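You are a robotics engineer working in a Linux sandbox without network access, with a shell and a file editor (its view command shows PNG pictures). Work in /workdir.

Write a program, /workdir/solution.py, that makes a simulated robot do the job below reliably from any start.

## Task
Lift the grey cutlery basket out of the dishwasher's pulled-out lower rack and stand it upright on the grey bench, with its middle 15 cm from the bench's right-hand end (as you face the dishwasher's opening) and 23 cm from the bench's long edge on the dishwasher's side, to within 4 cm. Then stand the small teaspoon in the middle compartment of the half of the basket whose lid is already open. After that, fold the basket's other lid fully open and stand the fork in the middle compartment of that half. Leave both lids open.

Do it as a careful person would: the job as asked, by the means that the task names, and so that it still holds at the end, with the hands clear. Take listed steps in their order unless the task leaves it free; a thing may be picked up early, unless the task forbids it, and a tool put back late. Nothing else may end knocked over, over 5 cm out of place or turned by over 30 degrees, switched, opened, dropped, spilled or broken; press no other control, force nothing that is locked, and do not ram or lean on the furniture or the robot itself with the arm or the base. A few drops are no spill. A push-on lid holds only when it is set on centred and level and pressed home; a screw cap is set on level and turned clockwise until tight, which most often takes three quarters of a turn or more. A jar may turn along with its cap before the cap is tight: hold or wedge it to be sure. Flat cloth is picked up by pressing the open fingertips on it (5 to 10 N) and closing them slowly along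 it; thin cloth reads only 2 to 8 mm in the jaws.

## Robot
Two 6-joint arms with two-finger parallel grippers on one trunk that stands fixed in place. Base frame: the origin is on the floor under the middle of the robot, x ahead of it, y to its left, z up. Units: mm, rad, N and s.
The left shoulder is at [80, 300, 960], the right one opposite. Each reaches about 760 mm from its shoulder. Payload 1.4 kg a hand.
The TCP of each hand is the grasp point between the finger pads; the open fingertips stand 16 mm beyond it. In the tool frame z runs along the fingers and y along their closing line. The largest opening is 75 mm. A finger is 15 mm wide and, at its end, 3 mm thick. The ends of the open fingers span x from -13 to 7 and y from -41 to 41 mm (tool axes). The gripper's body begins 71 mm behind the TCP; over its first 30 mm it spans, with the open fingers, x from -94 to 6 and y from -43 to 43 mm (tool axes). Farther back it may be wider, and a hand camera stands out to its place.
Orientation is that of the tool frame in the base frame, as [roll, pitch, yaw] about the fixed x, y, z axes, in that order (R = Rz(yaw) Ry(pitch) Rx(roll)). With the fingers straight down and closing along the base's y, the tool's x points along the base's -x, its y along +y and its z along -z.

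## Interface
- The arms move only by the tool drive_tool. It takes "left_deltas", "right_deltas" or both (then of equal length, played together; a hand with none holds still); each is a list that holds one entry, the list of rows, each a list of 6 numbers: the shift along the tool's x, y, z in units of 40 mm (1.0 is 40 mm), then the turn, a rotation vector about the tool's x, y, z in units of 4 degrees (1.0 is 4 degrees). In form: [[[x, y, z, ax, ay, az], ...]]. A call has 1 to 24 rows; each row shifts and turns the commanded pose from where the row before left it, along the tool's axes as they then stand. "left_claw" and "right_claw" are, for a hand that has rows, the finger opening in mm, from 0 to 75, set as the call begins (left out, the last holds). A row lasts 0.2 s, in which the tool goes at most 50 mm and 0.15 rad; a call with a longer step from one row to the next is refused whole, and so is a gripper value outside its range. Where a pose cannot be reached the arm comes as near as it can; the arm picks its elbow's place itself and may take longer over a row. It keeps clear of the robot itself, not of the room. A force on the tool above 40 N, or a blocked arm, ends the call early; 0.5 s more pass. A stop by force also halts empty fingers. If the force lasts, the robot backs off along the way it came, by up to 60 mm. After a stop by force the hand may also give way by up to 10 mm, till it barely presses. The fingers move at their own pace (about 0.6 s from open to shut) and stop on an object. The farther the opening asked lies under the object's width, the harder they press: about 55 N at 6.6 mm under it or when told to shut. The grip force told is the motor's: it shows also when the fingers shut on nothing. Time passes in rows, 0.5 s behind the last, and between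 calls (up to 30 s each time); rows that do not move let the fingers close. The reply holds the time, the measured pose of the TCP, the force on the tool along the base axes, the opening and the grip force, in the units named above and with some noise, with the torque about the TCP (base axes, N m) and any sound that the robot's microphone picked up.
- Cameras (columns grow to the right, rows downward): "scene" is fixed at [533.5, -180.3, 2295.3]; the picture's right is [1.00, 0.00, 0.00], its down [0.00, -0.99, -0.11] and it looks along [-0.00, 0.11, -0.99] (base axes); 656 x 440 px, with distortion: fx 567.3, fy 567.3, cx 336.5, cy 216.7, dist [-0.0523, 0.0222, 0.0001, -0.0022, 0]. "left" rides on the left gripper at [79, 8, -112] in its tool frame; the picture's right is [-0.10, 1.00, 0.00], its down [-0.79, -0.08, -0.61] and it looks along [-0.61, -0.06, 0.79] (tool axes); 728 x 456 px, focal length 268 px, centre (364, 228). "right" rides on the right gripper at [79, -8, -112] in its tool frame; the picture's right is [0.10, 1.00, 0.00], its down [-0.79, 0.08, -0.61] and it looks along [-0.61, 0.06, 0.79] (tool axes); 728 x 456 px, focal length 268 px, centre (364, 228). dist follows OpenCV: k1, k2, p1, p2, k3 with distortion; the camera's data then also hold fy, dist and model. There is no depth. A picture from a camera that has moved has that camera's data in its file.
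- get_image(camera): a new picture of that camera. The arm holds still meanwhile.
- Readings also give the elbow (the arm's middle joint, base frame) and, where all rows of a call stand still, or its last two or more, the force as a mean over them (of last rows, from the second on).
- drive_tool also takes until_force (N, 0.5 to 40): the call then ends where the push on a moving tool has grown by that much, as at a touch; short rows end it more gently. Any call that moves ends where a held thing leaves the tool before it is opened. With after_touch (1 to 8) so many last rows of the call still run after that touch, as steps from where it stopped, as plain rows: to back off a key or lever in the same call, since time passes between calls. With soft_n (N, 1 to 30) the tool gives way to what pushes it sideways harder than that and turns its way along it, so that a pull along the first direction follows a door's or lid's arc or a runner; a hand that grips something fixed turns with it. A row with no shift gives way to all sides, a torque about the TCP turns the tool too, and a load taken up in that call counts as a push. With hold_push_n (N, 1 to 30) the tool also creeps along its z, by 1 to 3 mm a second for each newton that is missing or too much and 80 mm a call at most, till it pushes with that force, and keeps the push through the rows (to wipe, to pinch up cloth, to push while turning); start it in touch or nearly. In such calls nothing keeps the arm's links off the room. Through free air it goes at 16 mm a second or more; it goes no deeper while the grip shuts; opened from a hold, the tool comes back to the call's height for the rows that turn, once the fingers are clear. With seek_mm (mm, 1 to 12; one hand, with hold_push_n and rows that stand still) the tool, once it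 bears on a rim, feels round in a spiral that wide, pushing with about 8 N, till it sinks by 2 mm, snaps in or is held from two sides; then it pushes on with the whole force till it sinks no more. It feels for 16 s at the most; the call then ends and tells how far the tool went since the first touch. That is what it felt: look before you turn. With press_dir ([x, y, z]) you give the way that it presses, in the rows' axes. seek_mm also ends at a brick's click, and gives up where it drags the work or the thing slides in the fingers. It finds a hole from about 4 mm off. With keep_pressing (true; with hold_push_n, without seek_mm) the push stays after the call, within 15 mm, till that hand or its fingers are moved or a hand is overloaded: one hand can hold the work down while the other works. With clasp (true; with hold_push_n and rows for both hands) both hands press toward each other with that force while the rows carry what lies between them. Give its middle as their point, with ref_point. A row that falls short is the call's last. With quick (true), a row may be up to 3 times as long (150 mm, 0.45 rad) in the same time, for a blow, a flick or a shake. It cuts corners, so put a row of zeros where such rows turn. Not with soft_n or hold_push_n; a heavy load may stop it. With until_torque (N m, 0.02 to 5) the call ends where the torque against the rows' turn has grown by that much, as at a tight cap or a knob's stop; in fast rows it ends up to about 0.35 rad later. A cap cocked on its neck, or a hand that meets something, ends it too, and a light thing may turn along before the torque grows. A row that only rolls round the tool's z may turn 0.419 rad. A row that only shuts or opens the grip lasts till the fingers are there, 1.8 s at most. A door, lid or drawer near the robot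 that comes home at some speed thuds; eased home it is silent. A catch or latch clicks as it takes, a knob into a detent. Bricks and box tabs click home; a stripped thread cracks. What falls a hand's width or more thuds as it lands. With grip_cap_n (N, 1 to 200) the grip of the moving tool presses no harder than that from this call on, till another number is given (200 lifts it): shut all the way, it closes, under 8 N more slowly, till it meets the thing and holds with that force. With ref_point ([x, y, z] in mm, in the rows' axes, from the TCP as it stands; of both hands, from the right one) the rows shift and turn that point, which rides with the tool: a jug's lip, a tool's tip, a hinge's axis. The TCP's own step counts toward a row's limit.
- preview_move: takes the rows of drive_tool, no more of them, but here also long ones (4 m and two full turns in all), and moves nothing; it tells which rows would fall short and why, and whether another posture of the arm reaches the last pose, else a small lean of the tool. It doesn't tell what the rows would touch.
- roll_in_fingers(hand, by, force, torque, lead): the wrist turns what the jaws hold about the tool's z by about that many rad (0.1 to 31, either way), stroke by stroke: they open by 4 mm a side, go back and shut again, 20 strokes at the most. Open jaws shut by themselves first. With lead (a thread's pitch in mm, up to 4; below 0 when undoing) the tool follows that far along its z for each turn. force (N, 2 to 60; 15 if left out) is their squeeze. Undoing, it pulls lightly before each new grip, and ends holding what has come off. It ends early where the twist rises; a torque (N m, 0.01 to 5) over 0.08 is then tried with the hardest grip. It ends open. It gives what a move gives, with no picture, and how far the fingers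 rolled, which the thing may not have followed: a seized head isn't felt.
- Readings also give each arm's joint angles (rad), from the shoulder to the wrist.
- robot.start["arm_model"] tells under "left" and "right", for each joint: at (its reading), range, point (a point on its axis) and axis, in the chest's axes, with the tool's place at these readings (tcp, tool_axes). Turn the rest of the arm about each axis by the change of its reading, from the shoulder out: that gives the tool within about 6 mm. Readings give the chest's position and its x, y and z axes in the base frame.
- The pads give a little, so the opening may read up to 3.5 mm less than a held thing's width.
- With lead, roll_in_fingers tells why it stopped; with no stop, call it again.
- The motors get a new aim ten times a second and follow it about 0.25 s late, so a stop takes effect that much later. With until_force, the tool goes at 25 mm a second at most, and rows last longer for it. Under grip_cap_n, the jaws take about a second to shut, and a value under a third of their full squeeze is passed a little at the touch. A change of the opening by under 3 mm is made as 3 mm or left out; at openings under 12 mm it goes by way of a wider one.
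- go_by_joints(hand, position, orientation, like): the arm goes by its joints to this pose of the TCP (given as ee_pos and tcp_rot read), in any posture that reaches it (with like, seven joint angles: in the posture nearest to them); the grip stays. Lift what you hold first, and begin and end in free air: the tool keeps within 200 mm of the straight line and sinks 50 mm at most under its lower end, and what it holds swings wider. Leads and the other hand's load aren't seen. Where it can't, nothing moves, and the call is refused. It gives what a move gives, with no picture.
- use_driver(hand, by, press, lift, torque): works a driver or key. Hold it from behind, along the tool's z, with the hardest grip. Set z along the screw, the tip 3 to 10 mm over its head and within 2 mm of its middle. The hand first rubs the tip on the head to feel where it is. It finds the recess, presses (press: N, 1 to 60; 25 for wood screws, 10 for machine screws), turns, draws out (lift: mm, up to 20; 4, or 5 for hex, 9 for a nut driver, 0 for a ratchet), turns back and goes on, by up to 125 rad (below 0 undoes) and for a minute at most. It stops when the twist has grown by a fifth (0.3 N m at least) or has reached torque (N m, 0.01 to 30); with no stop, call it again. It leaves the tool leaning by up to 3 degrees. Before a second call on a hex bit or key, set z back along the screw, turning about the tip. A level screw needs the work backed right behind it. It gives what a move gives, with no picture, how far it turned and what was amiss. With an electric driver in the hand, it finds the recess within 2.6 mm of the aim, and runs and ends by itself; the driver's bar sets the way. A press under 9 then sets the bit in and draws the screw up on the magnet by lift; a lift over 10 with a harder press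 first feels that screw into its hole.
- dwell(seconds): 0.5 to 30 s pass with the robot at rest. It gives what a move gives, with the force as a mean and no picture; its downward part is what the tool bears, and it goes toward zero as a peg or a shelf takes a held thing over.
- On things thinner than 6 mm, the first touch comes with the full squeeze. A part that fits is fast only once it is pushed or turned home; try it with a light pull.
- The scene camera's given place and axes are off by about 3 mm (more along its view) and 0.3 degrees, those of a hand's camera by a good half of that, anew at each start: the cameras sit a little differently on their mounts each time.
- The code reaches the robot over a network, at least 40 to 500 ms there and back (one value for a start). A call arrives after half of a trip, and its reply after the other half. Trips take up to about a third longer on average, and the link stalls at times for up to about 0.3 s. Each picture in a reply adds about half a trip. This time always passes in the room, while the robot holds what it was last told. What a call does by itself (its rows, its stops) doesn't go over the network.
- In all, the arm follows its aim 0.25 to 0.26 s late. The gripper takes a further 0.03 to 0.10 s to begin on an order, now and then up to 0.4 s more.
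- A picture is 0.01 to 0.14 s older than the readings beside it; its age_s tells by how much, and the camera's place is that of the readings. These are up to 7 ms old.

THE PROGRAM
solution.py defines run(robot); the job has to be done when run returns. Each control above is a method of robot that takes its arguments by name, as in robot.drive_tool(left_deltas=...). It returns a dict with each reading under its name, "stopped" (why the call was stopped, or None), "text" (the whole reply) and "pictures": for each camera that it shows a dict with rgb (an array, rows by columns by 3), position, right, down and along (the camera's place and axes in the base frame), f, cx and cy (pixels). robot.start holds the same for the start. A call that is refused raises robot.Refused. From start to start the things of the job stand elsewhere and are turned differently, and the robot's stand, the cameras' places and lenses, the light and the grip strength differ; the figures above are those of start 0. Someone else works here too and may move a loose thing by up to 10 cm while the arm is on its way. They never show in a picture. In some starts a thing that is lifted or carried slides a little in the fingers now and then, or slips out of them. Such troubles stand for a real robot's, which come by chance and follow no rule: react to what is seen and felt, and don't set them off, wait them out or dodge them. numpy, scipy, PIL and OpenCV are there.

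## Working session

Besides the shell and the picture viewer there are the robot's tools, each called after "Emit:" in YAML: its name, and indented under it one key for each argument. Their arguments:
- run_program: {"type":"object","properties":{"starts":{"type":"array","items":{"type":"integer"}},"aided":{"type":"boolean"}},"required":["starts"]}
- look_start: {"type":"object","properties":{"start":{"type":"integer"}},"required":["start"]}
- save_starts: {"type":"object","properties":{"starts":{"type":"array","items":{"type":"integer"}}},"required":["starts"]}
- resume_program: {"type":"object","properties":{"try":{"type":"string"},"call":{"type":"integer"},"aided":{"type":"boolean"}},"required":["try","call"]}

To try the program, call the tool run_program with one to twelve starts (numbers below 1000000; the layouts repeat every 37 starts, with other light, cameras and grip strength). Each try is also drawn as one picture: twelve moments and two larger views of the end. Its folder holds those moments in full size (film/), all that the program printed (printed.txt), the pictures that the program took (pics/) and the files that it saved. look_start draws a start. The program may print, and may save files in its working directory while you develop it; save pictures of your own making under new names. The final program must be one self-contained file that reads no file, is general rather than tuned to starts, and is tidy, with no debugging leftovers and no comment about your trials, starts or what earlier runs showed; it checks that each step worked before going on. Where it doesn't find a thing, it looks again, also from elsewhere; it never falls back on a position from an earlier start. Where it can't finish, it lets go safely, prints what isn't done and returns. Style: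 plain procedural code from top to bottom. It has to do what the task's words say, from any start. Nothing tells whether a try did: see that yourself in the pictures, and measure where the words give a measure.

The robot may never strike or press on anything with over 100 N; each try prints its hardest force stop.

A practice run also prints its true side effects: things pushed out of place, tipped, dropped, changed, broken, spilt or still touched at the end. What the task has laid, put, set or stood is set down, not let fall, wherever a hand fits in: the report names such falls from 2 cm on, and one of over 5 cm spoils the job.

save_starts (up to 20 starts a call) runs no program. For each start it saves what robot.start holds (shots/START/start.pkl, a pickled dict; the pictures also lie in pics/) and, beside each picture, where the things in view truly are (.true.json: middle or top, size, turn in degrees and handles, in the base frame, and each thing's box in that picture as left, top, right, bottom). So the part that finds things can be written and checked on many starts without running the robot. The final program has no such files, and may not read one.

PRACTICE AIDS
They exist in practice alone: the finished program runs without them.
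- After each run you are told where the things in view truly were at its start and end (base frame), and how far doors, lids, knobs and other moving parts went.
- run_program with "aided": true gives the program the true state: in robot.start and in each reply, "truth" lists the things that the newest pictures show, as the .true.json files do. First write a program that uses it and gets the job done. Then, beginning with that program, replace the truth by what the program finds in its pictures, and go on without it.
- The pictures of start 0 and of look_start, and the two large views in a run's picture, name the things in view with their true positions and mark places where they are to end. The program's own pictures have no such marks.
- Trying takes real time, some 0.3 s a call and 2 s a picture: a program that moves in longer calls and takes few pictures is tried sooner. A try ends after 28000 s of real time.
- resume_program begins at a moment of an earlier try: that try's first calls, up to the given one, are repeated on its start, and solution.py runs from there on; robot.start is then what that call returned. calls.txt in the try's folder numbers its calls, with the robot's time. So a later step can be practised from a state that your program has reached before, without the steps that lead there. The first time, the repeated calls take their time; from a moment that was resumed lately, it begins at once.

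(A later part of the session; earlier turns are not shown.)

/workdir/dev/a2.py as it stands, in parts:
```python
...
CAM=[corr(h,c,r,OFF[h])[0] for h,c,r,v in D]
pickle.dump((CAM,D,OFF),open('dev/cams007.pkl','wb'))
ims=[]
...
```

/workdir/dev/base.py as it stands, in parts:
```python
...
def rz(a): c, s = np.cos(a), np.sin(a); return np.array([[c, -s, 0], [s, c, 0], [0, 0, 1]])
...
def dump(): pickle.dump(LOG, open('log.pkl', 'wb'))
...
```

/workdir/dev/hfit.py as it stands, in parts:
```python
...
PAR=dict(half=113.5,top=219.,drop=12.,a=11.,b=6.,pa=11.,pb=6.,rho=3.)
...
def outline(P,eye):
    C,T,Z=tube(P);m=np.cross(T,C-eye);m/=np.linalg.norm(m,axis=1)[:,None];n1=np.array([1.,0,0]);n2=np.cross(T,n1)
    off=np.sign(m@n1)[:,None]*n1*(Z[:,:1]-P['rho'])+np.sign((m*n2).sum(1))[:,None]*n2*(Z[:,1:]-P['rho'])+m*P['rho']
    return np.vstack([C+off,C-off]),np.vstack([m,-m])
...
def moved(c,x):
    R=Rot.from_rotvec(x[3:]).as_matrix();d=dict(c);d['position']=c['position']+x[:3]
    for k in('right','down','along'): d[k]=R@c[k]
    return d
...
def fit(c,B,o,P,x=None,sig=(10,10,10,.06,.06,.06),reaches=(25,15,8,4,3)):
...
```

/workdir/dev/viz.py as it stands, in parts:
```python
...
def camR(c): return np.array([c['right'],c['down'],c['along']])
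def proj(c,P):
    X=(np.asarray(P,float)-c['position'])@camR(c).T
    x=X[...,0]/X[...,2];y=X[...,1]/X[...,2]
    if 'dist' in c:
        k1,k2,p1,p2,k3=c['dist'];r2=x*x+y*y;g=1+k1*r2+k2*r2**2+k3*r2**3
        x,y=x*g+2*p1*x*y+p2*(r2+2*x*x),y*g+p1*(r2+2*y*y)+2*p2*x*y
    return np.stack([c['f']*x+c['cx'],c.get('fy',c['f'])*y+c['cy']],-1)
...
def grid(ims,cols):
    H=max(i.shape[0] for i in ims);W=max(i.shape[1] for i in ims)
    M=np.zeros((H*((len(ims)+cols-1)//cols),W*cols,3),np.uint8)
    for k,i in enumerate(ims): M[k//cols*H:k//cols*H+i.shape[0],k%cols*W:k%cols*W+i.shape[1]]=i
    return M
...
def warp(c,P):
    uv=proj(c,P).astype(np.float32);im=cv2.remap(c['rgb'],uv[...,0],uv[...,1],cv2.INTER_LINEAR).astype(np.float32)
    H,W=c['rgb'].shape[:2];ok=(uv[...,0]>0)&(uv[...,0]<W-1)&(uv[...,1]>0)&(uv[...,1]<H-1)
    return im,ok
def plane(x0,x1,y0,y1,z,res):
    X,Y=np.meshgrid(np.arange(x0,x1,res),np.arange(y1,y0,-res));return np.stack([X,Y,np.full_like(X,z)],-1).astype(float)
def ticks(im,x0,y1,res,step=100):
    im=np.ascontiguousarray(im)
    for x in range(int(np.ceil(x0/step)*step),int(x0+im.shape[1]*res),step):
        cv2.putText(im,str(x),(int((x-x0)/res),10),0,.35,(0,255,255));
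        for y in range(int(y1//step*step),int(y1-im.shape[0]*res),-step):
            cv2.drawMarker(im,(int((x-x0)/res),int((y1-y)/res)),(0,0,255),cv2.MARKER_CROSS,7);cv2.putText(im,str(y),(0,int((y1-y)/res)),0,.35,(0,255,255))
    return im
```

View /workdir/view/a.png

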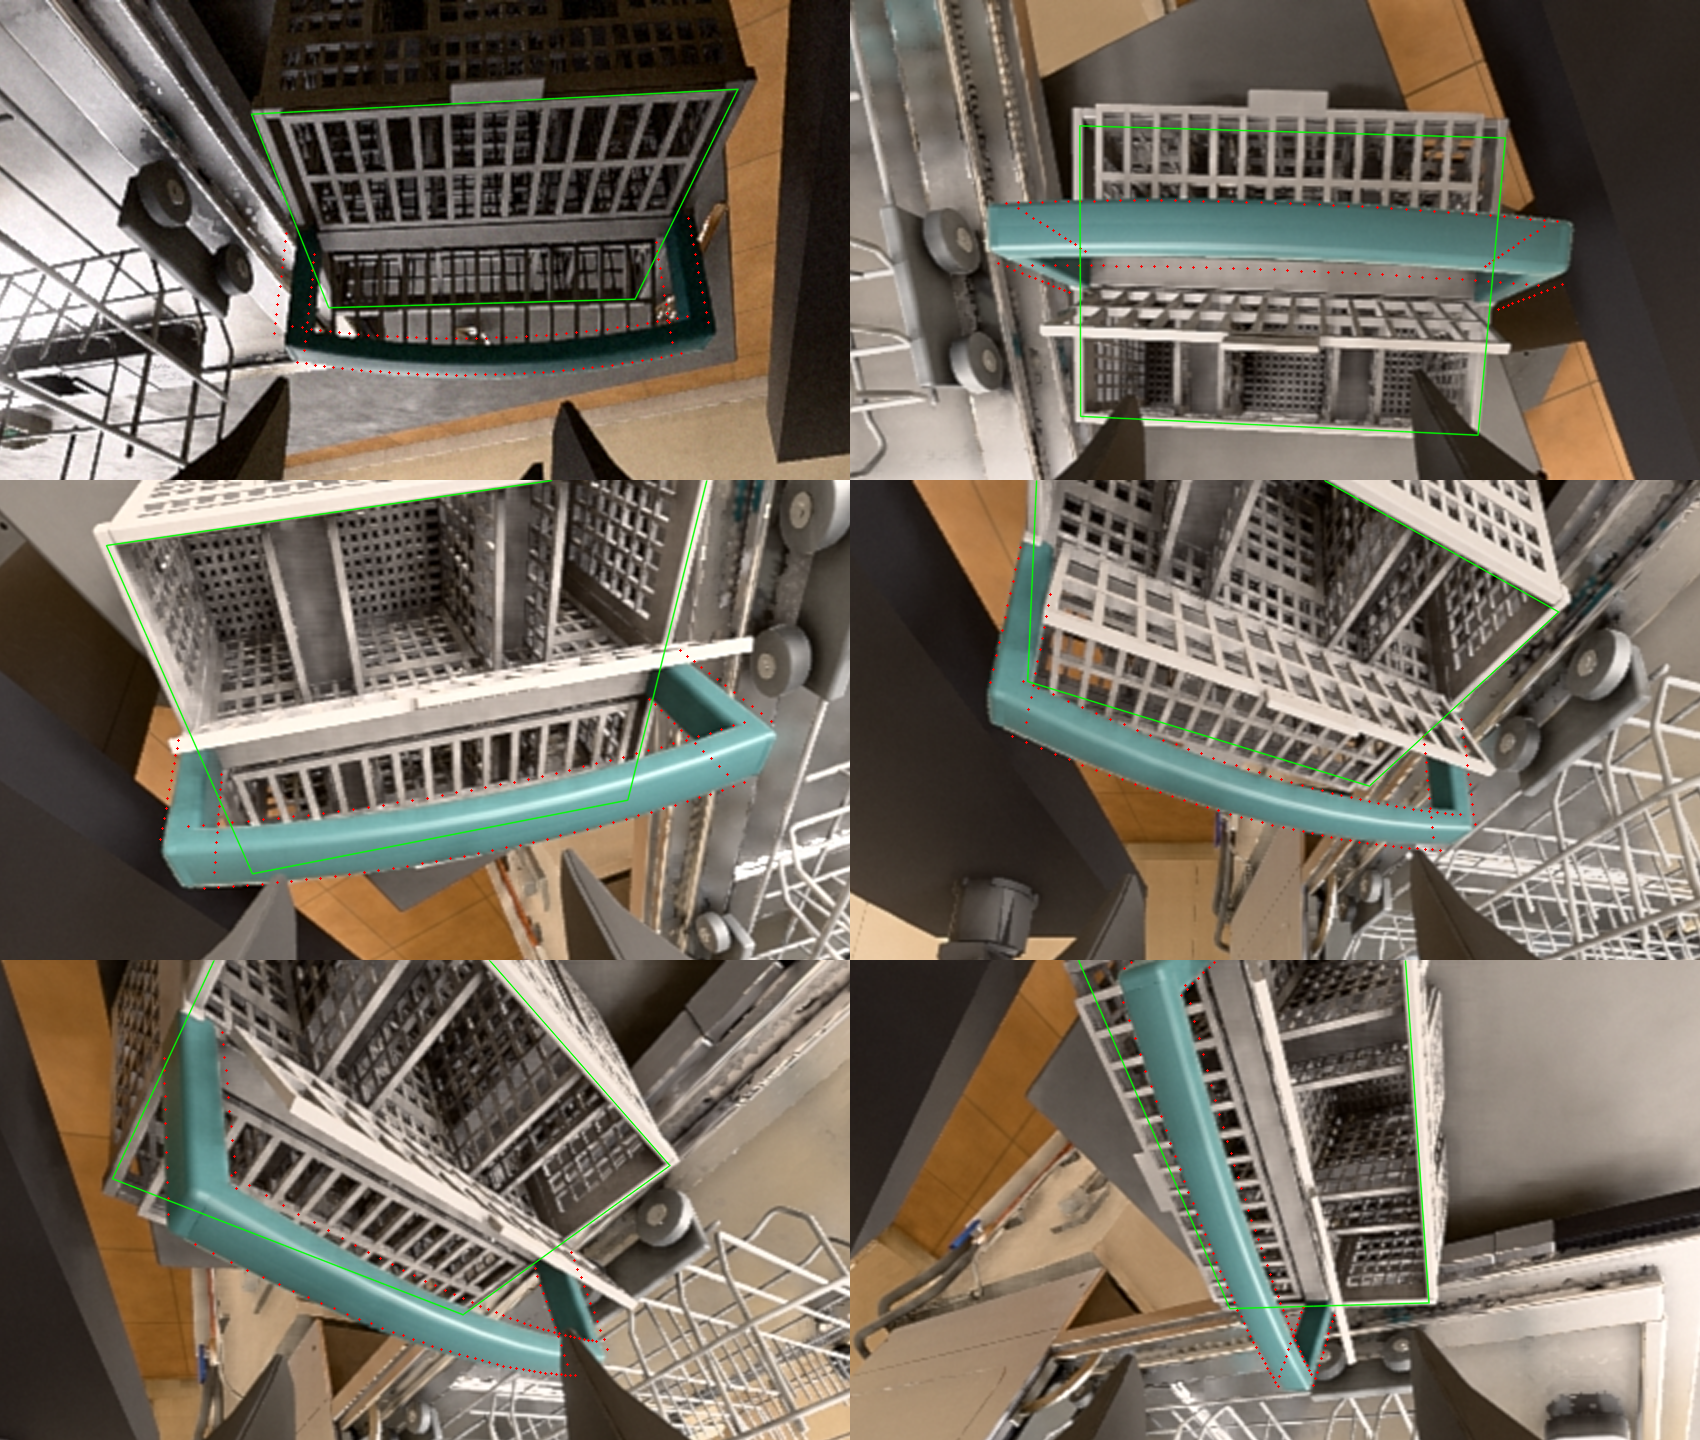

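```bash
cd /workdir; cat > dev/a3.py <<'E'
from hfit import *
CAM,D,OFF=pickle.load(open('dev/cams007.pkl','rb'))
idx=list(range(4,28));idx.remove(5)
V=[moved(CAM[k],np.r_[0,0,0,(Rot.from_rotvec(D[k][3])*Rot.from_matrix(camR(CAM[k]).T@camR(D[k][1])).inv()).as_rotvec()]) for k in idx]
o=np.array([318,-52,710.]);yaw=-116.
P=dict(PAR);xs=[np.zeros(6)]*len(V);sig=np.array([4,4,4,.002,.002,.002])
keys=['half','top','drop','a','b','pa','pb','rho']
for it in range(4):
    B=rz(np.radians(yaw))
    F=[fit(v,B,o,P,x,sig,reaches=(8,4,3) if it==0 else (3,)) for v,x in zip(V,xs)];xs=[f[0] for f in F]
    def g(y):
        Q=dict(P);Q.update(zip(keys,y));out=[];B=rz(np.radians(y[-1]))
        for k,(v,(x0,e,n,ok,_)) in enumerate(zip(V,F)):
            x=y[len(keys)+6*k:len(keys)+6*k+6];cc=moved(v,x);X=outline(Q,B.T@(moved(v,x0)['position']-o))[0]@B.T+o
            out+=[((proj(cc,X[ok])-e[ok])*n[ok]).sum(1)/.5,x/sig]
        return np.concatenate(out+[[(Q['top']-219)*5]])
    r=least_squares(g,np.r_[[P[k] for k in keys],np.ravel(xs),yaw],loss='cauchy',x_scale='jac',max_nfev=8)
    P.update(zip(keys,r.x));xs=list(r.x[len(keys):-1].reshape(-1,6));yaw=r.x[-1];print({k:round(float(v),1) for k,v in P.items()},yaw)
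for k,x,f in zip(idx,xs,F): print(k,x[:3],f[3].sum(),end=' | ')
V=[moved(v,x) for v,x in zip(V,xs)];B=rz(np.radians(yaw));pickle.dump((V,B,o,P),open('dev/fit007.pkl','wb'))
ims=[]
for z,ks in ((128,(7,10,13,17)),(90,(11,14,16)),(3,(11,16))):
    Pl=plane(-130,130,-110,110,z,.4)[...,[1,0,2]]@B.T+o;a=[]
    for k in ks:
        im,ok=warp(V[idx.index(k)],Pl);im[~ok]=np.nan;a.append(im)
    ims.append(ticks(np.nan_to_num(np.nanmean(a,0)).astype(np.uint8)[:,:,::-1],-130,110,.4,20))
a=[]
for k in (6,12,13,23):
    Pl=plane(-130,130,-10,210,-80,.4)[...,[2,0,1]]@B.T+o;im,ok=warp(V[idx.index(k)],Pl);im[~ok]=np.nan;a.append(im)
ims.append(ticks(np.nan_to_num(np.nanmean(a,0)).astype(np.uint8)[:,:,::-1],-130,210,.4,20))
cv2.imwrite('view/a.png',grid(ims,2))
E
python3 dev/a3.py 2>/dev/null
```

```text
{'half': 114.6, 'top': 219.1, 'drop': 15.0, 'a': 10.9, 'b': 6.5, 'pa': 11.1, 'pb': 6.2, 'rho': 5.8} -115.76831179704661
{'half': 112.5, 'top': 219.0, 'drop': 14.8, 'a': 10.4, 'b': 5.8, 'pa': 10.4, 'pb': 5.9, 'rho': 4.2} -115.68992991762116
{'half': 112.4, 'top': 219.0, 'drop': 14.9, 'a': 10.3, 'b': 5.8, 'pa': 10.2, 'pb': 5.8, 'rho': 3.9} -115.7348780840859
{'half': 112.3, 'top': 219.0, 'drop': 14.9, 'a': 10.2, 'b': 5.6, 'pa': 10.0, 'pb': 5.8, 'rho': 3.4} -115.72318923206626
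4 [ 3.2 -6.3 -8.1] 101 | 6 [-1.7 -4.5 -0.9] 96 | 7 [-11.    5.7   8.7] 72 | 8 [-0.5 -3.8 -2.2] 97 | 9 [-3.   5.1  6.6] 100 | 10 [ 2.2  6.  13.7] 93 | 11 [ 1.4 -0.6 -1.5] 107 | 12 [ 0.1 -1.8  0. ] 109 | 13 [ 2.  -0.3 -1.4] 102 | 14 [-0.9  3.   2.1] 96 | 15 [-0.  -0.3  8. ] 88 | 16 [ 0.2 -1.1 -1.6] 112 | 17 [ 0.4  0.7 -0.4] 99 | 18 [ 0.8 -1.  -1.4] 108 | 19 [-1.3  3.5  5. ] 65 | 20 [-0.4  0.4 -1.4] 115 | 21 [-0.9  6.4 15.9] 94 | 22 [-1.8 -2.1 -2.1] 109 | 23 [ 1.2 -1.  -0.8] 107 | 24 [-0.1  0.5 -2.4] 100 | 25 [ 78.4 -45.4  26.4] 42 | 26 [ 0.1  0.4 -0.6] 97 | 27 [-2.6  6.7 12.6] 84 | 
```

View /workdir/view/a.png

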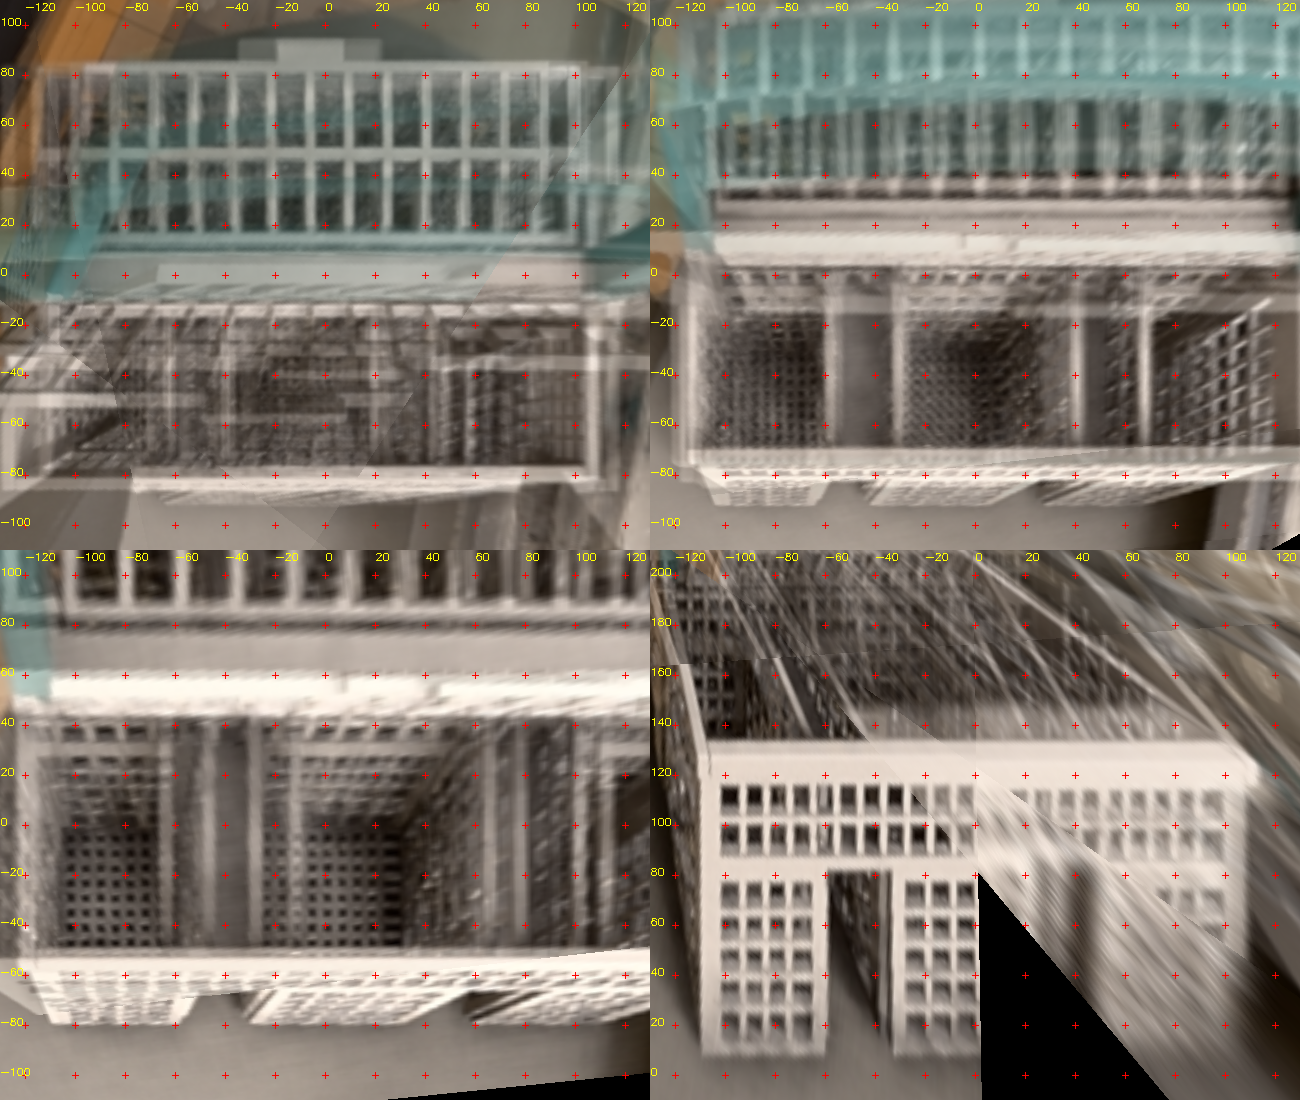

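```bash
cd /workdir; ls; ls dev runs; cat dev/base.py; cat dev/e3.py
```

```text
dev
pics
runs
shots
solution.py
start0
view
dev:
a1.py
a2.py
a3.py
base.py
cams007.pkl
e1.py
e2.py
e3.py
fake.py
fit007.pkl
hfit.py
kin0.py
mont.py
tab.py
viz.py
vp.py
vp007.pkl

runs:
003_start0
004_start0
005_start0
006_start0
007_start0
import pickle, time
import numpy as np, cv2
from scipy.spatial.transform import Rotation as Rot
np.set_printoptions(precision=1, suppress=True, linewidth=170)
SIGN = {'right': 1, 'left': -1}
R0 = np.array([[0, 0, 1.], [0, 1, 0], [-1, 0, 0]])
LO = np.array([-2.583, -1.536, 0.035, -1.536, 0.035, -2.059])
HI = np.array([3.019, 2.059, 3.054, 1.536, 3.107, 2.059])
def rx(a): c, s = np.cos(a), np.sin(a); return np.array([[1, 0, 0], [0, c, -s], [0, s, c]])
def ry(a): c, s = np.cos(a), np.sin(a); return np.array([[c, 0, s], [0, 1, 0], [-s, 0, c]])
def rz(a): c, s = np.cos(a), np.sin(a); return np.array([[c, -s, 0], [s, c, 0], [0, 0, 1]])
def unit(v): v = np.asarray(v, float); return v / np.linalg.norm(v)
def fk(h, q, links=False):
    s = SIGN[h]
    A = rz(s * q[0]); sh = np.array([60., -300 * s, 960]) + A @ [20, 0, 0]
    el = sh + A @ ry(q[1]) @ [0, 0, 264]
    pw = el + A @ ry(q[1] + q[2] - np.pi / 2) @ [245, 0, 60]
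    B = A @ ry(q[1] + q[2] + q[3] - np.pi / 2)
    w = pw + B @ [74, 0, 0]
    R = B @ rz(-s * (q[4] - np.pi / 2)) @ rx(s * q[5]) @ R0
    p = w + R @ [44, 0, 166.3]
    return (p, R, sh, el, pw, w, B) if links else (p, R)
def ik(h, p, R, margin=0.0):
    s = SIGN[h]
    w = p - R @ [44, 0, 166.3] - [60., -300 * s, 960]
    az = np.arctan2(w[1], w[0]); M = rz(-az) @ R @ R0.T
    z = M[:, 0]; yaw = np.arcsin(np.clip(z[1], -1, 1)); pit = np.arctan2(-z[2], z[0])
    N = rz(-yaw) @ ry(-pit) @ M; roll = np.arctan2(N[2, 1], N[1, 1])
    r = np.hypot(w[0], w[1]) - 20 - 74 * np.cos(pit); hh = w[2] + 74 * np.sin(pit)
    d = np.hypot(r, hh); L2 = np.hypot(245, 60)
    c = (d * d - 264 ** 2 - L2 ** 2) / (2 * 264 * L2)
    if abs(c) > 1: return None
    bend = np.arccos(c)
    q2 = np.arctan2(r, hh) - np.arctan2(L2 * np.sin(bend), 264 + L2 * np.cos(bend))
    q3 = bend + np.arctan2(60, 245)
    q4 = (pit - q2 - q3 + np.pi / 2 + np.pi) % (2 * np.pi) - np.pi
    q = np.array([s * az, q2, q3, q4, np.pi / 2 - s * yaw, s * roll])
    return q if (q > LO + margin).all() and (q < HI - margin).all() else None
def frame(z, x):
    z = unit(z); x = np.asarray(x, float); x = unit(x - z * (x @ z)); return np.array([x, np.cross(z, x), z]).T
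def dirn(az, el):
    az, el = np.radians([az, el]); return np.array([np.cos(az) * np.cos(el), np.sin(az) * np.cos(el), np.sin(el)])
S = {}; LOG = []
def note(r, tag=''):
    r = {**{k: v for k, v in S['r'].items() if k not in ('pictures', 'truth')}, **r}
    S['r'] = r; LOG.append((tag, {h: (S[h][0].copy(), S[h][1].copy()) for h in SIGN if h in S}, r)); return r
def pose(h): r = S['r']; return np.array(r[h + '_ee_pos']), Rot.from_euler('xyz', r[h + '_tcp_rot']).as_matrix()
def joints(h): return np.delete(S['r'][h + '_joint angles'], 2)
def begin(robot):
    S['robot'] = robot; S['r'] = robot.start
    for h in SIGN: S[h] = pose(h)
    note(robot.start, 'start')
def show(h, tag=''):
    p, R = pose(h); cp, cR = S[h]; r = S['r']
    print(tag, h, 't', r['t'], 'p', p, 'err', p - cp, np.degrees(Rot.from_matrix(R @ cR.T).as_rotvec()), 'F', r[h + '_force'], 'open', r[h + '_opening'], r[h + '_gripper_force'], r['stopped'] or '')
def follow(h, poses, claw=None, **kw):
    for i in range(0, len(poses), 24):
        p, R = S[h]; rows = []
        assert all(ik(h, *x) is not None for x in poses), 'path unreachable'
        for p2, R2 in poses[i:i + 24]:
            rows.append([*(R.T @ (p2 - p) / 40), *(np.degrees(Rot.from_matrix(R.T @ R2).as_rotvec()) / 4)]); p, R = p2, R2
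        a = {h + '_deltas': [[[float(v) for v in row] for row in rows]], **kw}
        if claw is not None: a[h + '_claw'] = claw
        r = S['robot'].drive_tool(**a); S[h] = (p, R); note(r, 'drive')
        if r['stopped']:
            print('STOP', r['text']); S[h] = pose(h); return r
    return r
def line(h, p, R=None, step=30, rstep=0.1, **kw):
    p0, Ra = S[h]; R = Ra if R is None else R; p = np.asarray(p, float)
    rv = Rot.from_matrix(R @ Ra.T).as_rotvec()
    n = max(1, int(np.ceil(max(np.linalg.norm(p - p0) / step, np.linalg.norm(rv) / rstep))))
    return follow(h, [(p0 + (p - p0) * k / n, Rot.from_rotvec(rv * k / n).as_matrix() @ Ra) for k in range(1, n + 1)], **kw)
def jmove(h, p, R, **kw):
    q0 = ik(h, *S[h], -0.2); q1 = ik(h, np.asarray(p, float), R)
    assert q1 is not None, 'unreachable'
    for n in range(2, 200):
        ps = [fk(h, q0 + (q1 - q0) * k / n) for k in range(n + 1)]
        if all(np.linalg.norm(a[0] - b[0]) < 35 and Rot.from_matrix(a[1].T @ b[1]).magnitude() < .12 for a, b in zip(ps, ps[1:])): break
    return follow(h, ps[1:], **kw)
def snap(c, tag=''):
    return note(S['robot'].get_image(camera=c), 'pic ' + c + ' ' + tag)['pictures'][c]
def dump(): pickle.dump(LOG, open('log.pkl', 'wb'))
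BIAS = {h: np.zeros(6) for h in SIGN}; AIM = {}
def path(p0, Ra, p, R, step=30, rstep=0.1):
    rv = Rot.from_matrix(R @ Ra.T).as_rotvec()
    n = max(1, int(np.ceil(max(np.linalg.norm(p - p0) / step, np.linalg.norm(rv) / rstep))))
    return [(p0 + (p - p0) * k / n, Rot.from_rotvec(rv * k / n).as_matrix() @ Ra) for k in range(1, n + 1)]
def play(h, qs, **kw):
    AIM[h] = qs[-1]
    return follow(h, [fk(h, np.clip(q + BIAS[h], LO + .002, HI - .002)) for q in qs], **kw)
def aim(h):
    if h not in AIM: AIM[h] = joints(h)
    return fk(h, AIM[h])
def settle(h, tol=2.0, n=3):
    for k in range(n):
        (p, R), (pa, Ra) = pose(h), aim(h)
        if np.linalg.norm(p - pa) < tol and Rot.from_matrix(R.T @ Ra).magnitude() < tol * .008: break
        BIAS[h] += np.clip(AIM[h] - ik(h, p, R, -.3), -.08, .08) * (1 if k == 0 else .8); play(h, [AIM[h]])
def go(h, p, R=None, step=30, tol=2.0, **kw):
    p0, Ra = aim(h); R = Ra if R is None else R
    qs = [ik(h, *x) for x in path(p0, Ra, np.asarray(p, float), R, step, .07)]
    assert all(q is not None for q in qs), 'go: unreachable'
    r = play(h, qs, **kw)
    if r['stopped']: AIM[h] = joints(h); BIAS[h][:] = 0
    elif tol: settle(h, tol)
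    return r
def swing(h, p, R, tol=3.0, **kw):
    aim(h); q0 = AIM[h]; q1 = ik(h, np.asarray(p, float), R)
    assert q1 is not None, 'swing: unreachable'
    for n in range(2, 200):
        qs = [q0 + (q1 - q0) * k / n for k in range(n + 1)]; ps = [fk(h, q) for q in qs]
        if all(np.linalg.norm(a[0] - b[0]) < 35 and Rot.from_matrix(a[1].T @ b[1]).magnitude() < .12 for a, b in zip(ps, ps[1:])): break
    play(h, qs[1:], **kw)
    if tol: settle(h, tol)
def show(h, tag=''):
    p, R = pose(h); cp, cR = aim(h); r = S['r']
    print(tag, h[0], 't', r['t'], 'p', p, 'err', p - cp, np.degrees(Rot.from_matrix(R @ cR.T).as_rotvec()), 'bias', np.degrees(BIAS[h]), 'F', r[h + '_force'], 'open', r[h + '_opening'], r['stopped'] or '')
def look(c, t, up, ang=14):
    "tool pose that puts the camera at c looking at t; up = rough tool x"
    a = unit(np.array(t, float) - c); x = np.array(up, float); x = unit(x - a * (x @ a))
    z = a * np.cos(np.radians(ang)) + x * np.sin(np.radians(ang)); R = frame(z, x)
    return np.array(c) - R @ [79, 0, -112], R
def best_look(h, c, t, ang=14):
    best = None
    for v in Rot.random(200, random_state=0).as_matrix()[:, 0]:
        p, R = look(c, t, v, ang); q = ik(h, p, R)
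        if q is not None:
            m = min((q - LO).min(), (HI - q).min())
            if best is None or m > best[0]: best = (m, p, R)
    return best[1:]
def transfer():
    h='right'
    go(h,[280,-300,1000],tol=0); swing(h,[330,-280,1130],frame(dirn(0,-40),dirn(0,-90)),tol=0)
    z=dirn(0,-3); R=frame(z,dirn(90,0)); bar=np.array([696,-236,1049.+6])
    swing(h,bar-z*150+[0,0,20],R,tol=0)
    go(h,bar-z*70,claw=55)
    go(h,bar-z*6,step=15)
    play(h,[AIM[h]],claw=0)
    go(h,aim(h)[0]+[0,0,30],step=10,tol=6)
    go(h,aim(h)[0]+[-15,4,140],step=15,tol=6)
    go(h,[560,-200,1225],step=20,tol=0)
    R2=frame(dirn(78,-6),dirn(168,0))
    go(h,[315,-45,1200],R2,step=20,tol=6)
    go(h,[315,-45,965],step=20)
    go(h,aim(h)[0]+[0,0,-48],step=4,tol=0); show(h,'down')
    play(h,[AIM[h]],claw=50); show(h,'open')
    go(h,np.r_[pose(h)[0][:2],928],frame(dirn(78,-15),dirn(168,0)),tol=0); show(h,'free')
    go(h,aim(h)[0]-dirn(78,-15)*60,frame(dirn(78,-25),dirn(168,0)),tol=0); show(h,'back')
def run(robot):
    begin(robot)
    try:
        transfer(); snap('right')
        h='right'
        go(h,[290,-170,1020],frame(dirn(60,-45),dirn(150,0)),claw=75); snap('right')
        go(h,[290,-170,1020],frame(dirn(60,-55),dirn(60,-90))); snap('right')
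        swing(h,[300,-300,1020],frame(dirn(0,-70),dirn(0,-180))); snap('right'); snap('scene')
        h='left'
        go(h,[400,300,960],tol=0)
        rng=np.random.default_rng(1); t=np.array([322,-46,850.]); n=0
        while n<22:
            c=t+dirn(rng.uniform(0,200),rng.uniform(25,88))*rng.uniform(230,340)
            p,R=look(c,t,rng.normal(size=3),rng.uniform(8,25)); q=ik(h,p,R,.12)
            if q is None or p[2]<975 or c[2]<975 or p[1]<-90 or c[0]<170: continue
            qs=[AIM[h]+(q-AIM[h])*k/20 for k in range(21)]
            pts=np.array([[P+Q@v for v in ([0,0,16],[79,0,-112],[-94,0,-71],[-44,0,-166])] for P,Q in (fk(h,x) for x in qs)])
            if pts[2:,:,2].min()<955 or pts[...,1].min()<-120: continue
            swing(h,p,R,tol=0); snap('left'); n+=1
        swing(h,*best_look(h,[360,230,1080],[410,-80,1120]),tol=0); show(h)
        swing('right',[470,-60,1120],frame(dirn(15,0),dirn(0,-90)),tol=0); snap('left'); snap('scene')
        play('right',[AIM['right']],claw=0); snap('left'); snap('right')
        swing('right',[470,-60,1120],frame(dirn(15,0),dirn(105,0)),tol=0); snap('left'); snap('scene')
    finally: dump()
```

```bash
cd /workdir; cat dev/viz.py dev/hfit.py dev/vp.py dev/a2.py dev/fake.py dev/mont.py
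```

```text
import sys; sys.path.insert(0,'/workdir/dev')
from base import *
def camR(c): return np.array([c['right'],c['down'],c['along']])
def proj(c,P):
    X=(np.asarray(P,float)-c['position'])@camR(c).T
    x=X[...,0]/X[...,2];y=X[...,1]/X[...,2]
    if 'dist' in c:
        k1,k2,p1,p2,k3=c['dist'];r2=x*x+y*y;g=1+k1*r2+k2*r2**2+k3*r2**3
        x,y=x*g+2*p1*x*y+p2*(r2+2*x*x),y*g+p1*(r2+2*y*y)+2*p2*x*y
    return np.stack([c['f']*x+c['cx'],c.get('fy',c['f'])*y+c['cy']],-1)
def rays(c,uv):
    uv=np.asarray(uv,float).reshape(-1,2)
    K=np.array([[c['f'],0,c['cx']],[0,c.get('fy',c['f']),c['cy']],[0,0,1]])
    n=cv2.undistortPoints(uv[:,None],K,np.array(c.get('dist',np.zeros(5)),float))[:,0]
    return np.c_[n,np.ones(len(n))]@camR(c)
def onplane(c,uv,z):
    d=rays(c,uv);return c['position']+d*((z-c['position'][2])/d[:,2])[:,None]
def draw(img,c,P,col=(0,0,255),sc=1):
    P=np.asarray(P,float);Q=np.concatenate([np.linspace(a,b,12) for a,b in zip(P,P[1:])]) if len(P)>1 else P
    ok=(Q-c['position'])@c['along']>5
    uv=(proj(c,Q[ok])+.5)*sc-.5
    if len(uv)>1: cv2.polylines(img,[np.int32(np.clip(uv,-1e4,1e4)*16)],False,col,1,cv2.LINE_AA,4)
    elif len(uv): cv2.circle(img,tuple(np.int32(uv[0]*16).tolist()),32,col,-1,cv2.LINE_AA,4)
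def big(c,sc=1): return cv2.resize(np.ascontiguousarray(c['rgb'][:,:,::-1]),None,fx=sc,fy=sc,interpolation=cv2.INTER_CUBIC)
def pics(run):
    L=pickle.load(open(f'/workdir/runs/{run}/log.pkl','rb'));out=[]
    for tag,cmd,r in L:
        for n,c in r.get('pictures',{}).items(): out.append((n,tag,c,r,cmd))
    return out
def grid(ims,cols):
    H=max(i.shape[0] for i in ims);W=max(i.shape[1] for i in ims)
    M=np.zeros((H*((len(ims)+cols-1)//cols),W*cols,3),np.uint8)
    for k,i in enumerate(ims): M[k//cols*H:k//cols*H+i.shape[0],k%cols*W:k%cols*W+i.shape[1]]=i
    return M
import json
def shot(s):
    st=pickle.load(open(f'/workdir/shots/{s}/start.pkl','rb'));t={}
    for c in ('left','right','scene'): t.update({x['name']:x for x in json.load(open(f'/workdir/shots/{s}/pics/000_{c}.true.json'))['things']})
    return st,t
def world(t):
    "rotation, shift taking start-0 coordinates to this start's base frame"
    b=t['loading bench'];R=rz(np.radians(b['yaw']+180));return R,np.array(b['top'])-R@[1000,85,710]
def warp(c,P):
    uv=proj(c,P).astype(np.float32);im=cv2.remap(c['rgb'],uv[...,0],uv[...,1],cv2.INTER_LINEAR).astype(np.float32)
    H,W=c['rgb'].shape[:2];ok=(uv[...,0]>0)&(uv[...,0]<W-1)&(uv[...,1]>0)&(uv[...,1]<H-1)
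    return im,ok
def plane(x0,x1,y0,y1,z,res):
    X,Y=np.meshgrid(np.arange(x0,x1,res),np.arange(y1,y0,-res));return np.stack([X,Y,np.full_like(X,z)],-1).astype(float)
def ticks(im,x0,y1,res,step=100):
    im=np.ascontiguousarray(im)
    for x in range(int(np.ceil(x0/step)*step),int(x0+im.shape[1]*res),step):
        cv2.putText(im,str(x),(int((x-x0)/res),10),0,.35,(0,255,255));
        for y in range(int(y1//step*step),int(y1-im.shape[0]*res),-step):
            cv2.drawMarker(im,(int((x-x0)/res),int((y1-y)/res)),(0,0,255),cv2.MARKER_CROSS,7);cv2.putText(im,str(y),(0,int((y1-y)/res)),0,.35,(0,255,255))
    return im
from viz import *
from scipy.optimize import least_squares
from scipy.ndimage import map_coordinates
PAR=dict(half=113.5,top=219.,drop=12.,a=11.,b=6.,pa=11.,pb=6.,rho=3.)
def tube(P):
    y=np.linspace(-P['half']+9,P['half']-9,41);zc=P['top']-P['b']-P['drop']*(y/P['half'])**2;sl=-2*P['drop']*y/P['half']**2
    C=[np.c_[0*y,y,zc]];T=[np.c_[0*y,0*y+1,sl]/np.hypot(1,sl)[:,None]];S_=[np.tile([P['a'],P['b']],(41,1))]
    z=np.linspace(134,P['top']-P['drop']-6,12)
    for s in(-1,1): C.append(np.c_[0*z,0*z+s*(P['half']-P['pb']),z]);T.append(np.tile([0,0,1.],(12,1)));S_.append(np.tile([P['pa'],P['pb']],(12,1)))
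    return np.vstack(C),np.vstack(T),np.vstack(S_)
def outline(P,eye):
    C,T,Z=tube(P);m=np.cross(T,C-eye);m/=np.linalg.norm(m,axis=1)[:,None];n1=np.array([1.,0,0]);n2=np.cross(T,n1)
    off=np.sign(m@n1)[:,None]*n1*(Z[:,:1]-P['rho'])+np.sign((m*n2).sum(1))[:,None]*n2*(Z[:,1:]-P['rho'])+m*P['rho']
    return np.vstack([C+off,C-off]),np.vstack([m,-m])
def tealness(rgb):
    f=cv2.GaussianBlur(rgb.astype(np.float32),(0,0),.7);return (np.minimum(f[...,1],1.3*f[...,2])-f[...,0])/(f[...,1]+f[...,0]+16)
def moved(c,x):
    R=Rot.from_rotvec(x[3:]).as_matrix();d=dict(c);d['position']=c['position']+x[:3]
    for k in('right','down','along'): d[k]=R@c[k]
    return d
def samp(im,uv):
    uv=uv.astype(np.float32);return cv2.remap(im,uv[...,0],uv[...,1],cv2.INTER_LINEAR,borderMode=cv2.BORDER_CONSTANT,borderValue=(np.nan,)*4)
def edges(c,teal,B,o,P,reach):
    X,M=outline(P,B.T@(c['position']-o));uv=proj(c,X@B.T+o);n=proj(c,(X+M*.5)@B.T+o)-uv;n/=np.linalg.norm(n,axis=1)[:,None]
    s=np.arange(-reach-3,reach+3.1,.5);pr=samp(teal,uv[:,None]+s[None,:,None]*n[:,None]);pr=np.clip((pr-.04)/.1,0,1)
    k=np.arange(6,len(s)-6);sc=np.stack([pr[:,i-5:i].mean(1)-pr[:,i+1:i+6].mean(1) for i in k],1);sc=np.nan_to_num(sc)
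    j=(sc-.3*np.abs(s[k])/reach).argmax(1);ok=sc[np.arange(len(j)),j]>.5;d=s[k][j]
    u=np.arange(-3,3.1,.5);col=samp(c['rgb'].astype(np.float32),uv[:,None]+(d[:,None]+u)[...,None]*n[:,None])
    a,b=col[:,:2].mean(1),col[:,-2:].mean(1);w=((col-b[:,None])*(a-b)[:,None]).sum(2)/(((a-b)**2).sum(1)[:,None]+1e-3)
    d=d+np.clip(w,0,1).sum(1)*.5-3.25;ok&=np.isfinite(d)&(((X@B.T+o)-c['position'])@c['along']>20)
    return uv+np.nan_to_num(d)[:,None]*n,n,ok
def fit(c,B,o,P,x=None,sig=(10,10,10,.06,.06,.06),reaches=(25,15,8,4,3)):
    teal=tealness(c['rgb']);x=np.zeros(6) if x is None else x
    for reach in reaches:
        cc=moved(c,x);e,n,ok=edges(cc,teal,B,o,P,reach);X=outline(P,B.T@(cc['position']-o))[0]@B.T+o
        f=lambda x:np.r_[((proj(moved(c,x),X[ok])-e[ok])*n[ok]).sum(1)/(reach/4),x/sig]
        r=least_squares(f,x,loss='cauchy',x_scale=sig);x=r.x
    res=f(x)[:-6]*reach/4
    return x,e,n,ok,res
from hfit import *
def segs(c,minlen=18):
    g=cv2.cvtColor(c['rgb'],cv2.COLOR_RGB2GRAY);g=(255*(g/255.)**.7).astype(np.uint8)
    L=cv2.createLineSegmentDetector().detect(g)[0][:,0];ln=np.hypot(L[:,0]-L[:,2],L[:,1]-L[:,3])
    mid=(L[:,:2]+L[:,2:])/2;k=(ln>minlen)&~((mid[:,1]>180+np.abs(mid[:,0]-350)*.3)&(np.abs(mid[:,0]-370)<230));L,ln=L[k],ln[k]
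    n=np.cross(rays(c,L[:,:2]),rays(c,L[:,2:]));m=rays(c,(L[:,:2]+L[:,2:])/2)
    return n/np.linalg.norm(n,axis=1)[:,None],m/np.linalg.norm(m,axis=1)[:,None],ln
def vprot(c,yaws):
    n,m,ln=segs(c);D=np.array([dirn(y+k,0) for y in yaws for k in(0,90)]+[[0,0,1.]])
    def res(v):
        d=D@Rot.from_rotvec(v).as_matrix();e=(n@d.T)/np.maximum(np.sqrt(1-(m@d.T)**2),.1);return e[np.arange(len(e)),np.abs(e).argmin(1)]
    G=np.radians(np.mgrid[-8:8.1:1,-8:8.1:1,-8:8.1:1].reshape(3,-1).T)
    sc=[(ln*np.exp(-(res(v)/.015)**2)).sum() for v in G];v=G[np.argmax(sc)]
    r=least_squares(lambda v:res(v)*np.sqrt(ln)/.04,v,loss='cauchy');return r.x,np.degrees(np.sqrt(np.diag(np.linalg.inv(r.jac.T@r.jac))))
if __name__=='__main__':
    out=[]
    for n_,tag,c,r,cmd in [p for p in pics('007_start0') if p[0]!='scene']:
        v,sd=vprot(c,[0,-15,64]);S['r']=r;p,R=pose(n_);q=joints(n_)
        s=SIGN[n_];*_,Bm=fk(n_,q,True);ax=np.array([Bm[:,1],-s*Bm[:,2],s*R[:,2]]).T
        print(n_[0],'q',np.degrees(q).round(),'rot',np.degrees(v),'wrist',np.degrees(np.linalg.solve(ax,v)),'sd',sd.round(2).tolist());out.append((n_,c,r,v))
    pickle.dump(out,open('dev/vp007.pkl','wb'))
from vp import *
D=pickle.load(open('dev/vp007.pkl','rb'))
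def corr(h,c,r,dq):
    S['r']=r;q=joints(h);p0,Ra=fk(h,q);p1,Rb=fk(h,q+dq);M=Rb@Ra.T
    return moved(c,np.r_[p1+M@(c['position']-p0)-c['position'],Rot.from_matrix(M).as_rotvec()]),Rot.from_matrix(M).as_rotvec()
OFF={}
for h in SIGN:
    d=[x for x in D if x[0]==h]
    f=lambda y:np.concatenate([corr(h,c,r,np.array([y[0],0,0,y[1],y[2],y[3]]))[1]-v for _,c,r,v in d])
    r=least_squares(f,np.zeros(4));OFF[h]=np.array([r.x[0],0,0,*r.x[1:]]);print(h,np.degrees(r.x).round(2).tolist(),np.degrees(r.fun.reshape(-1,3).std(0)).round(2).tolist())
B=rz(np.radians(-116));o=np.array([318,-52,710.])
CAM=[corr(h,c,r,OFF[h])[0] for h,c,r,v in D]
pickle.dump((CAM,D,OFF),open('dev/cams007.pkl','wb'))
ims=[]
for k in (4,10,11,12,13,17):
    c=CAM[k];im=big(c,2)
    for uv in proj(c,outline(PAR,B.T@(c['position']-o))[0]@B.T+o): cv2.circle(im,tuple(np.int32(np.clip(uv*2+.5,-1999,1999)).tolist()),1,(0,0,255),-1)
    draw(im,c,np.array([[76,-110,125],[76,110,125],[-76,110,125],[-76,-110,125],[76,-110,125]])@B.T+o,(0,255,0),2)
    ims.append(im[:480,300:1150])
cv2.imwrite('view/a.png',grid(ims,2))
"""Dry run: kinematic stand-in for the robot, to catch unreachable poses."""
import sys,pickle,runpy,numpy as np
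from scipy.spatial.transform import Rotation as Rot
st=pickle.load(open(f'/workdir/shots/{sys.argv[1] if len(sys.argv)>1 else 0}/start.pkl','rb'))
g=runpy.run_path('/workdir/solution.py')
class Robot:
    start=st; Refused=Exception
    def __init__(s): s.r=dict(st)
    def drive_tool(s,**k):
        r=dict(s.r)
        for h in ('left','right'):
            if h+'_deltas' not in k: continue
            p=np.array(r[h+'_ee_pos']);R=Rot.from_euler('xyz',r[h+'_tcp_rot']).as_matrix()
            for row in k[h+'_deltas'][0]:
                p=p+R@np.array(row[:3])*40;R=R@Rot.from_rotvec(np.radians(row[3:])*4).as_matrix()
            r[h+'_ee_pos']=list(p);r[h+'_tcp_rot']=list(Rot.from_matrix(R).as_euler('xyz'));r[h+'_joint angles']=list(np.insert(g['ik'](h,p,R),2,0))
        s.r=r;return r
    def get_image(s,camera): return s.r
    def dwell(s,**k): return s.r
import os;os.chdir('/tmp');g['run'](Robot())
import sys,cv2,numpy as np,glob
# mont.py out cols scale files...
out,cols,sc=sys.argv[1],int(sys.argv[2]),float(sys.argv[3])
ims=[]
for f in sys.argv[4:]:
    i=cv2.imread(f);i=cv2.resize(i,None,fx=sc,fy=sc,interpolation=cv2.INTER_AREA if sc<1 else cv2.INTER_CUBIC)
    cv2.putText(i,f.split('/')[-1][:-4],(4,14),0,0.45,(0,0,255),1);ims.append(i)
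H=max(i.shape[0] for i in ims);W=max(i.shape[1] for i in ims)
rows=(len(ims)+cols-1)//cols
M=np.zeros((H*rows,W*cols,3),np.uint8)
for k,i in enumerate(ims): M[k//cols*H:k//cols*H+i.shape[0],k%cols*W:k%cols*W+i.shape[1]]=i
cv2.imwrite(out,M)
```

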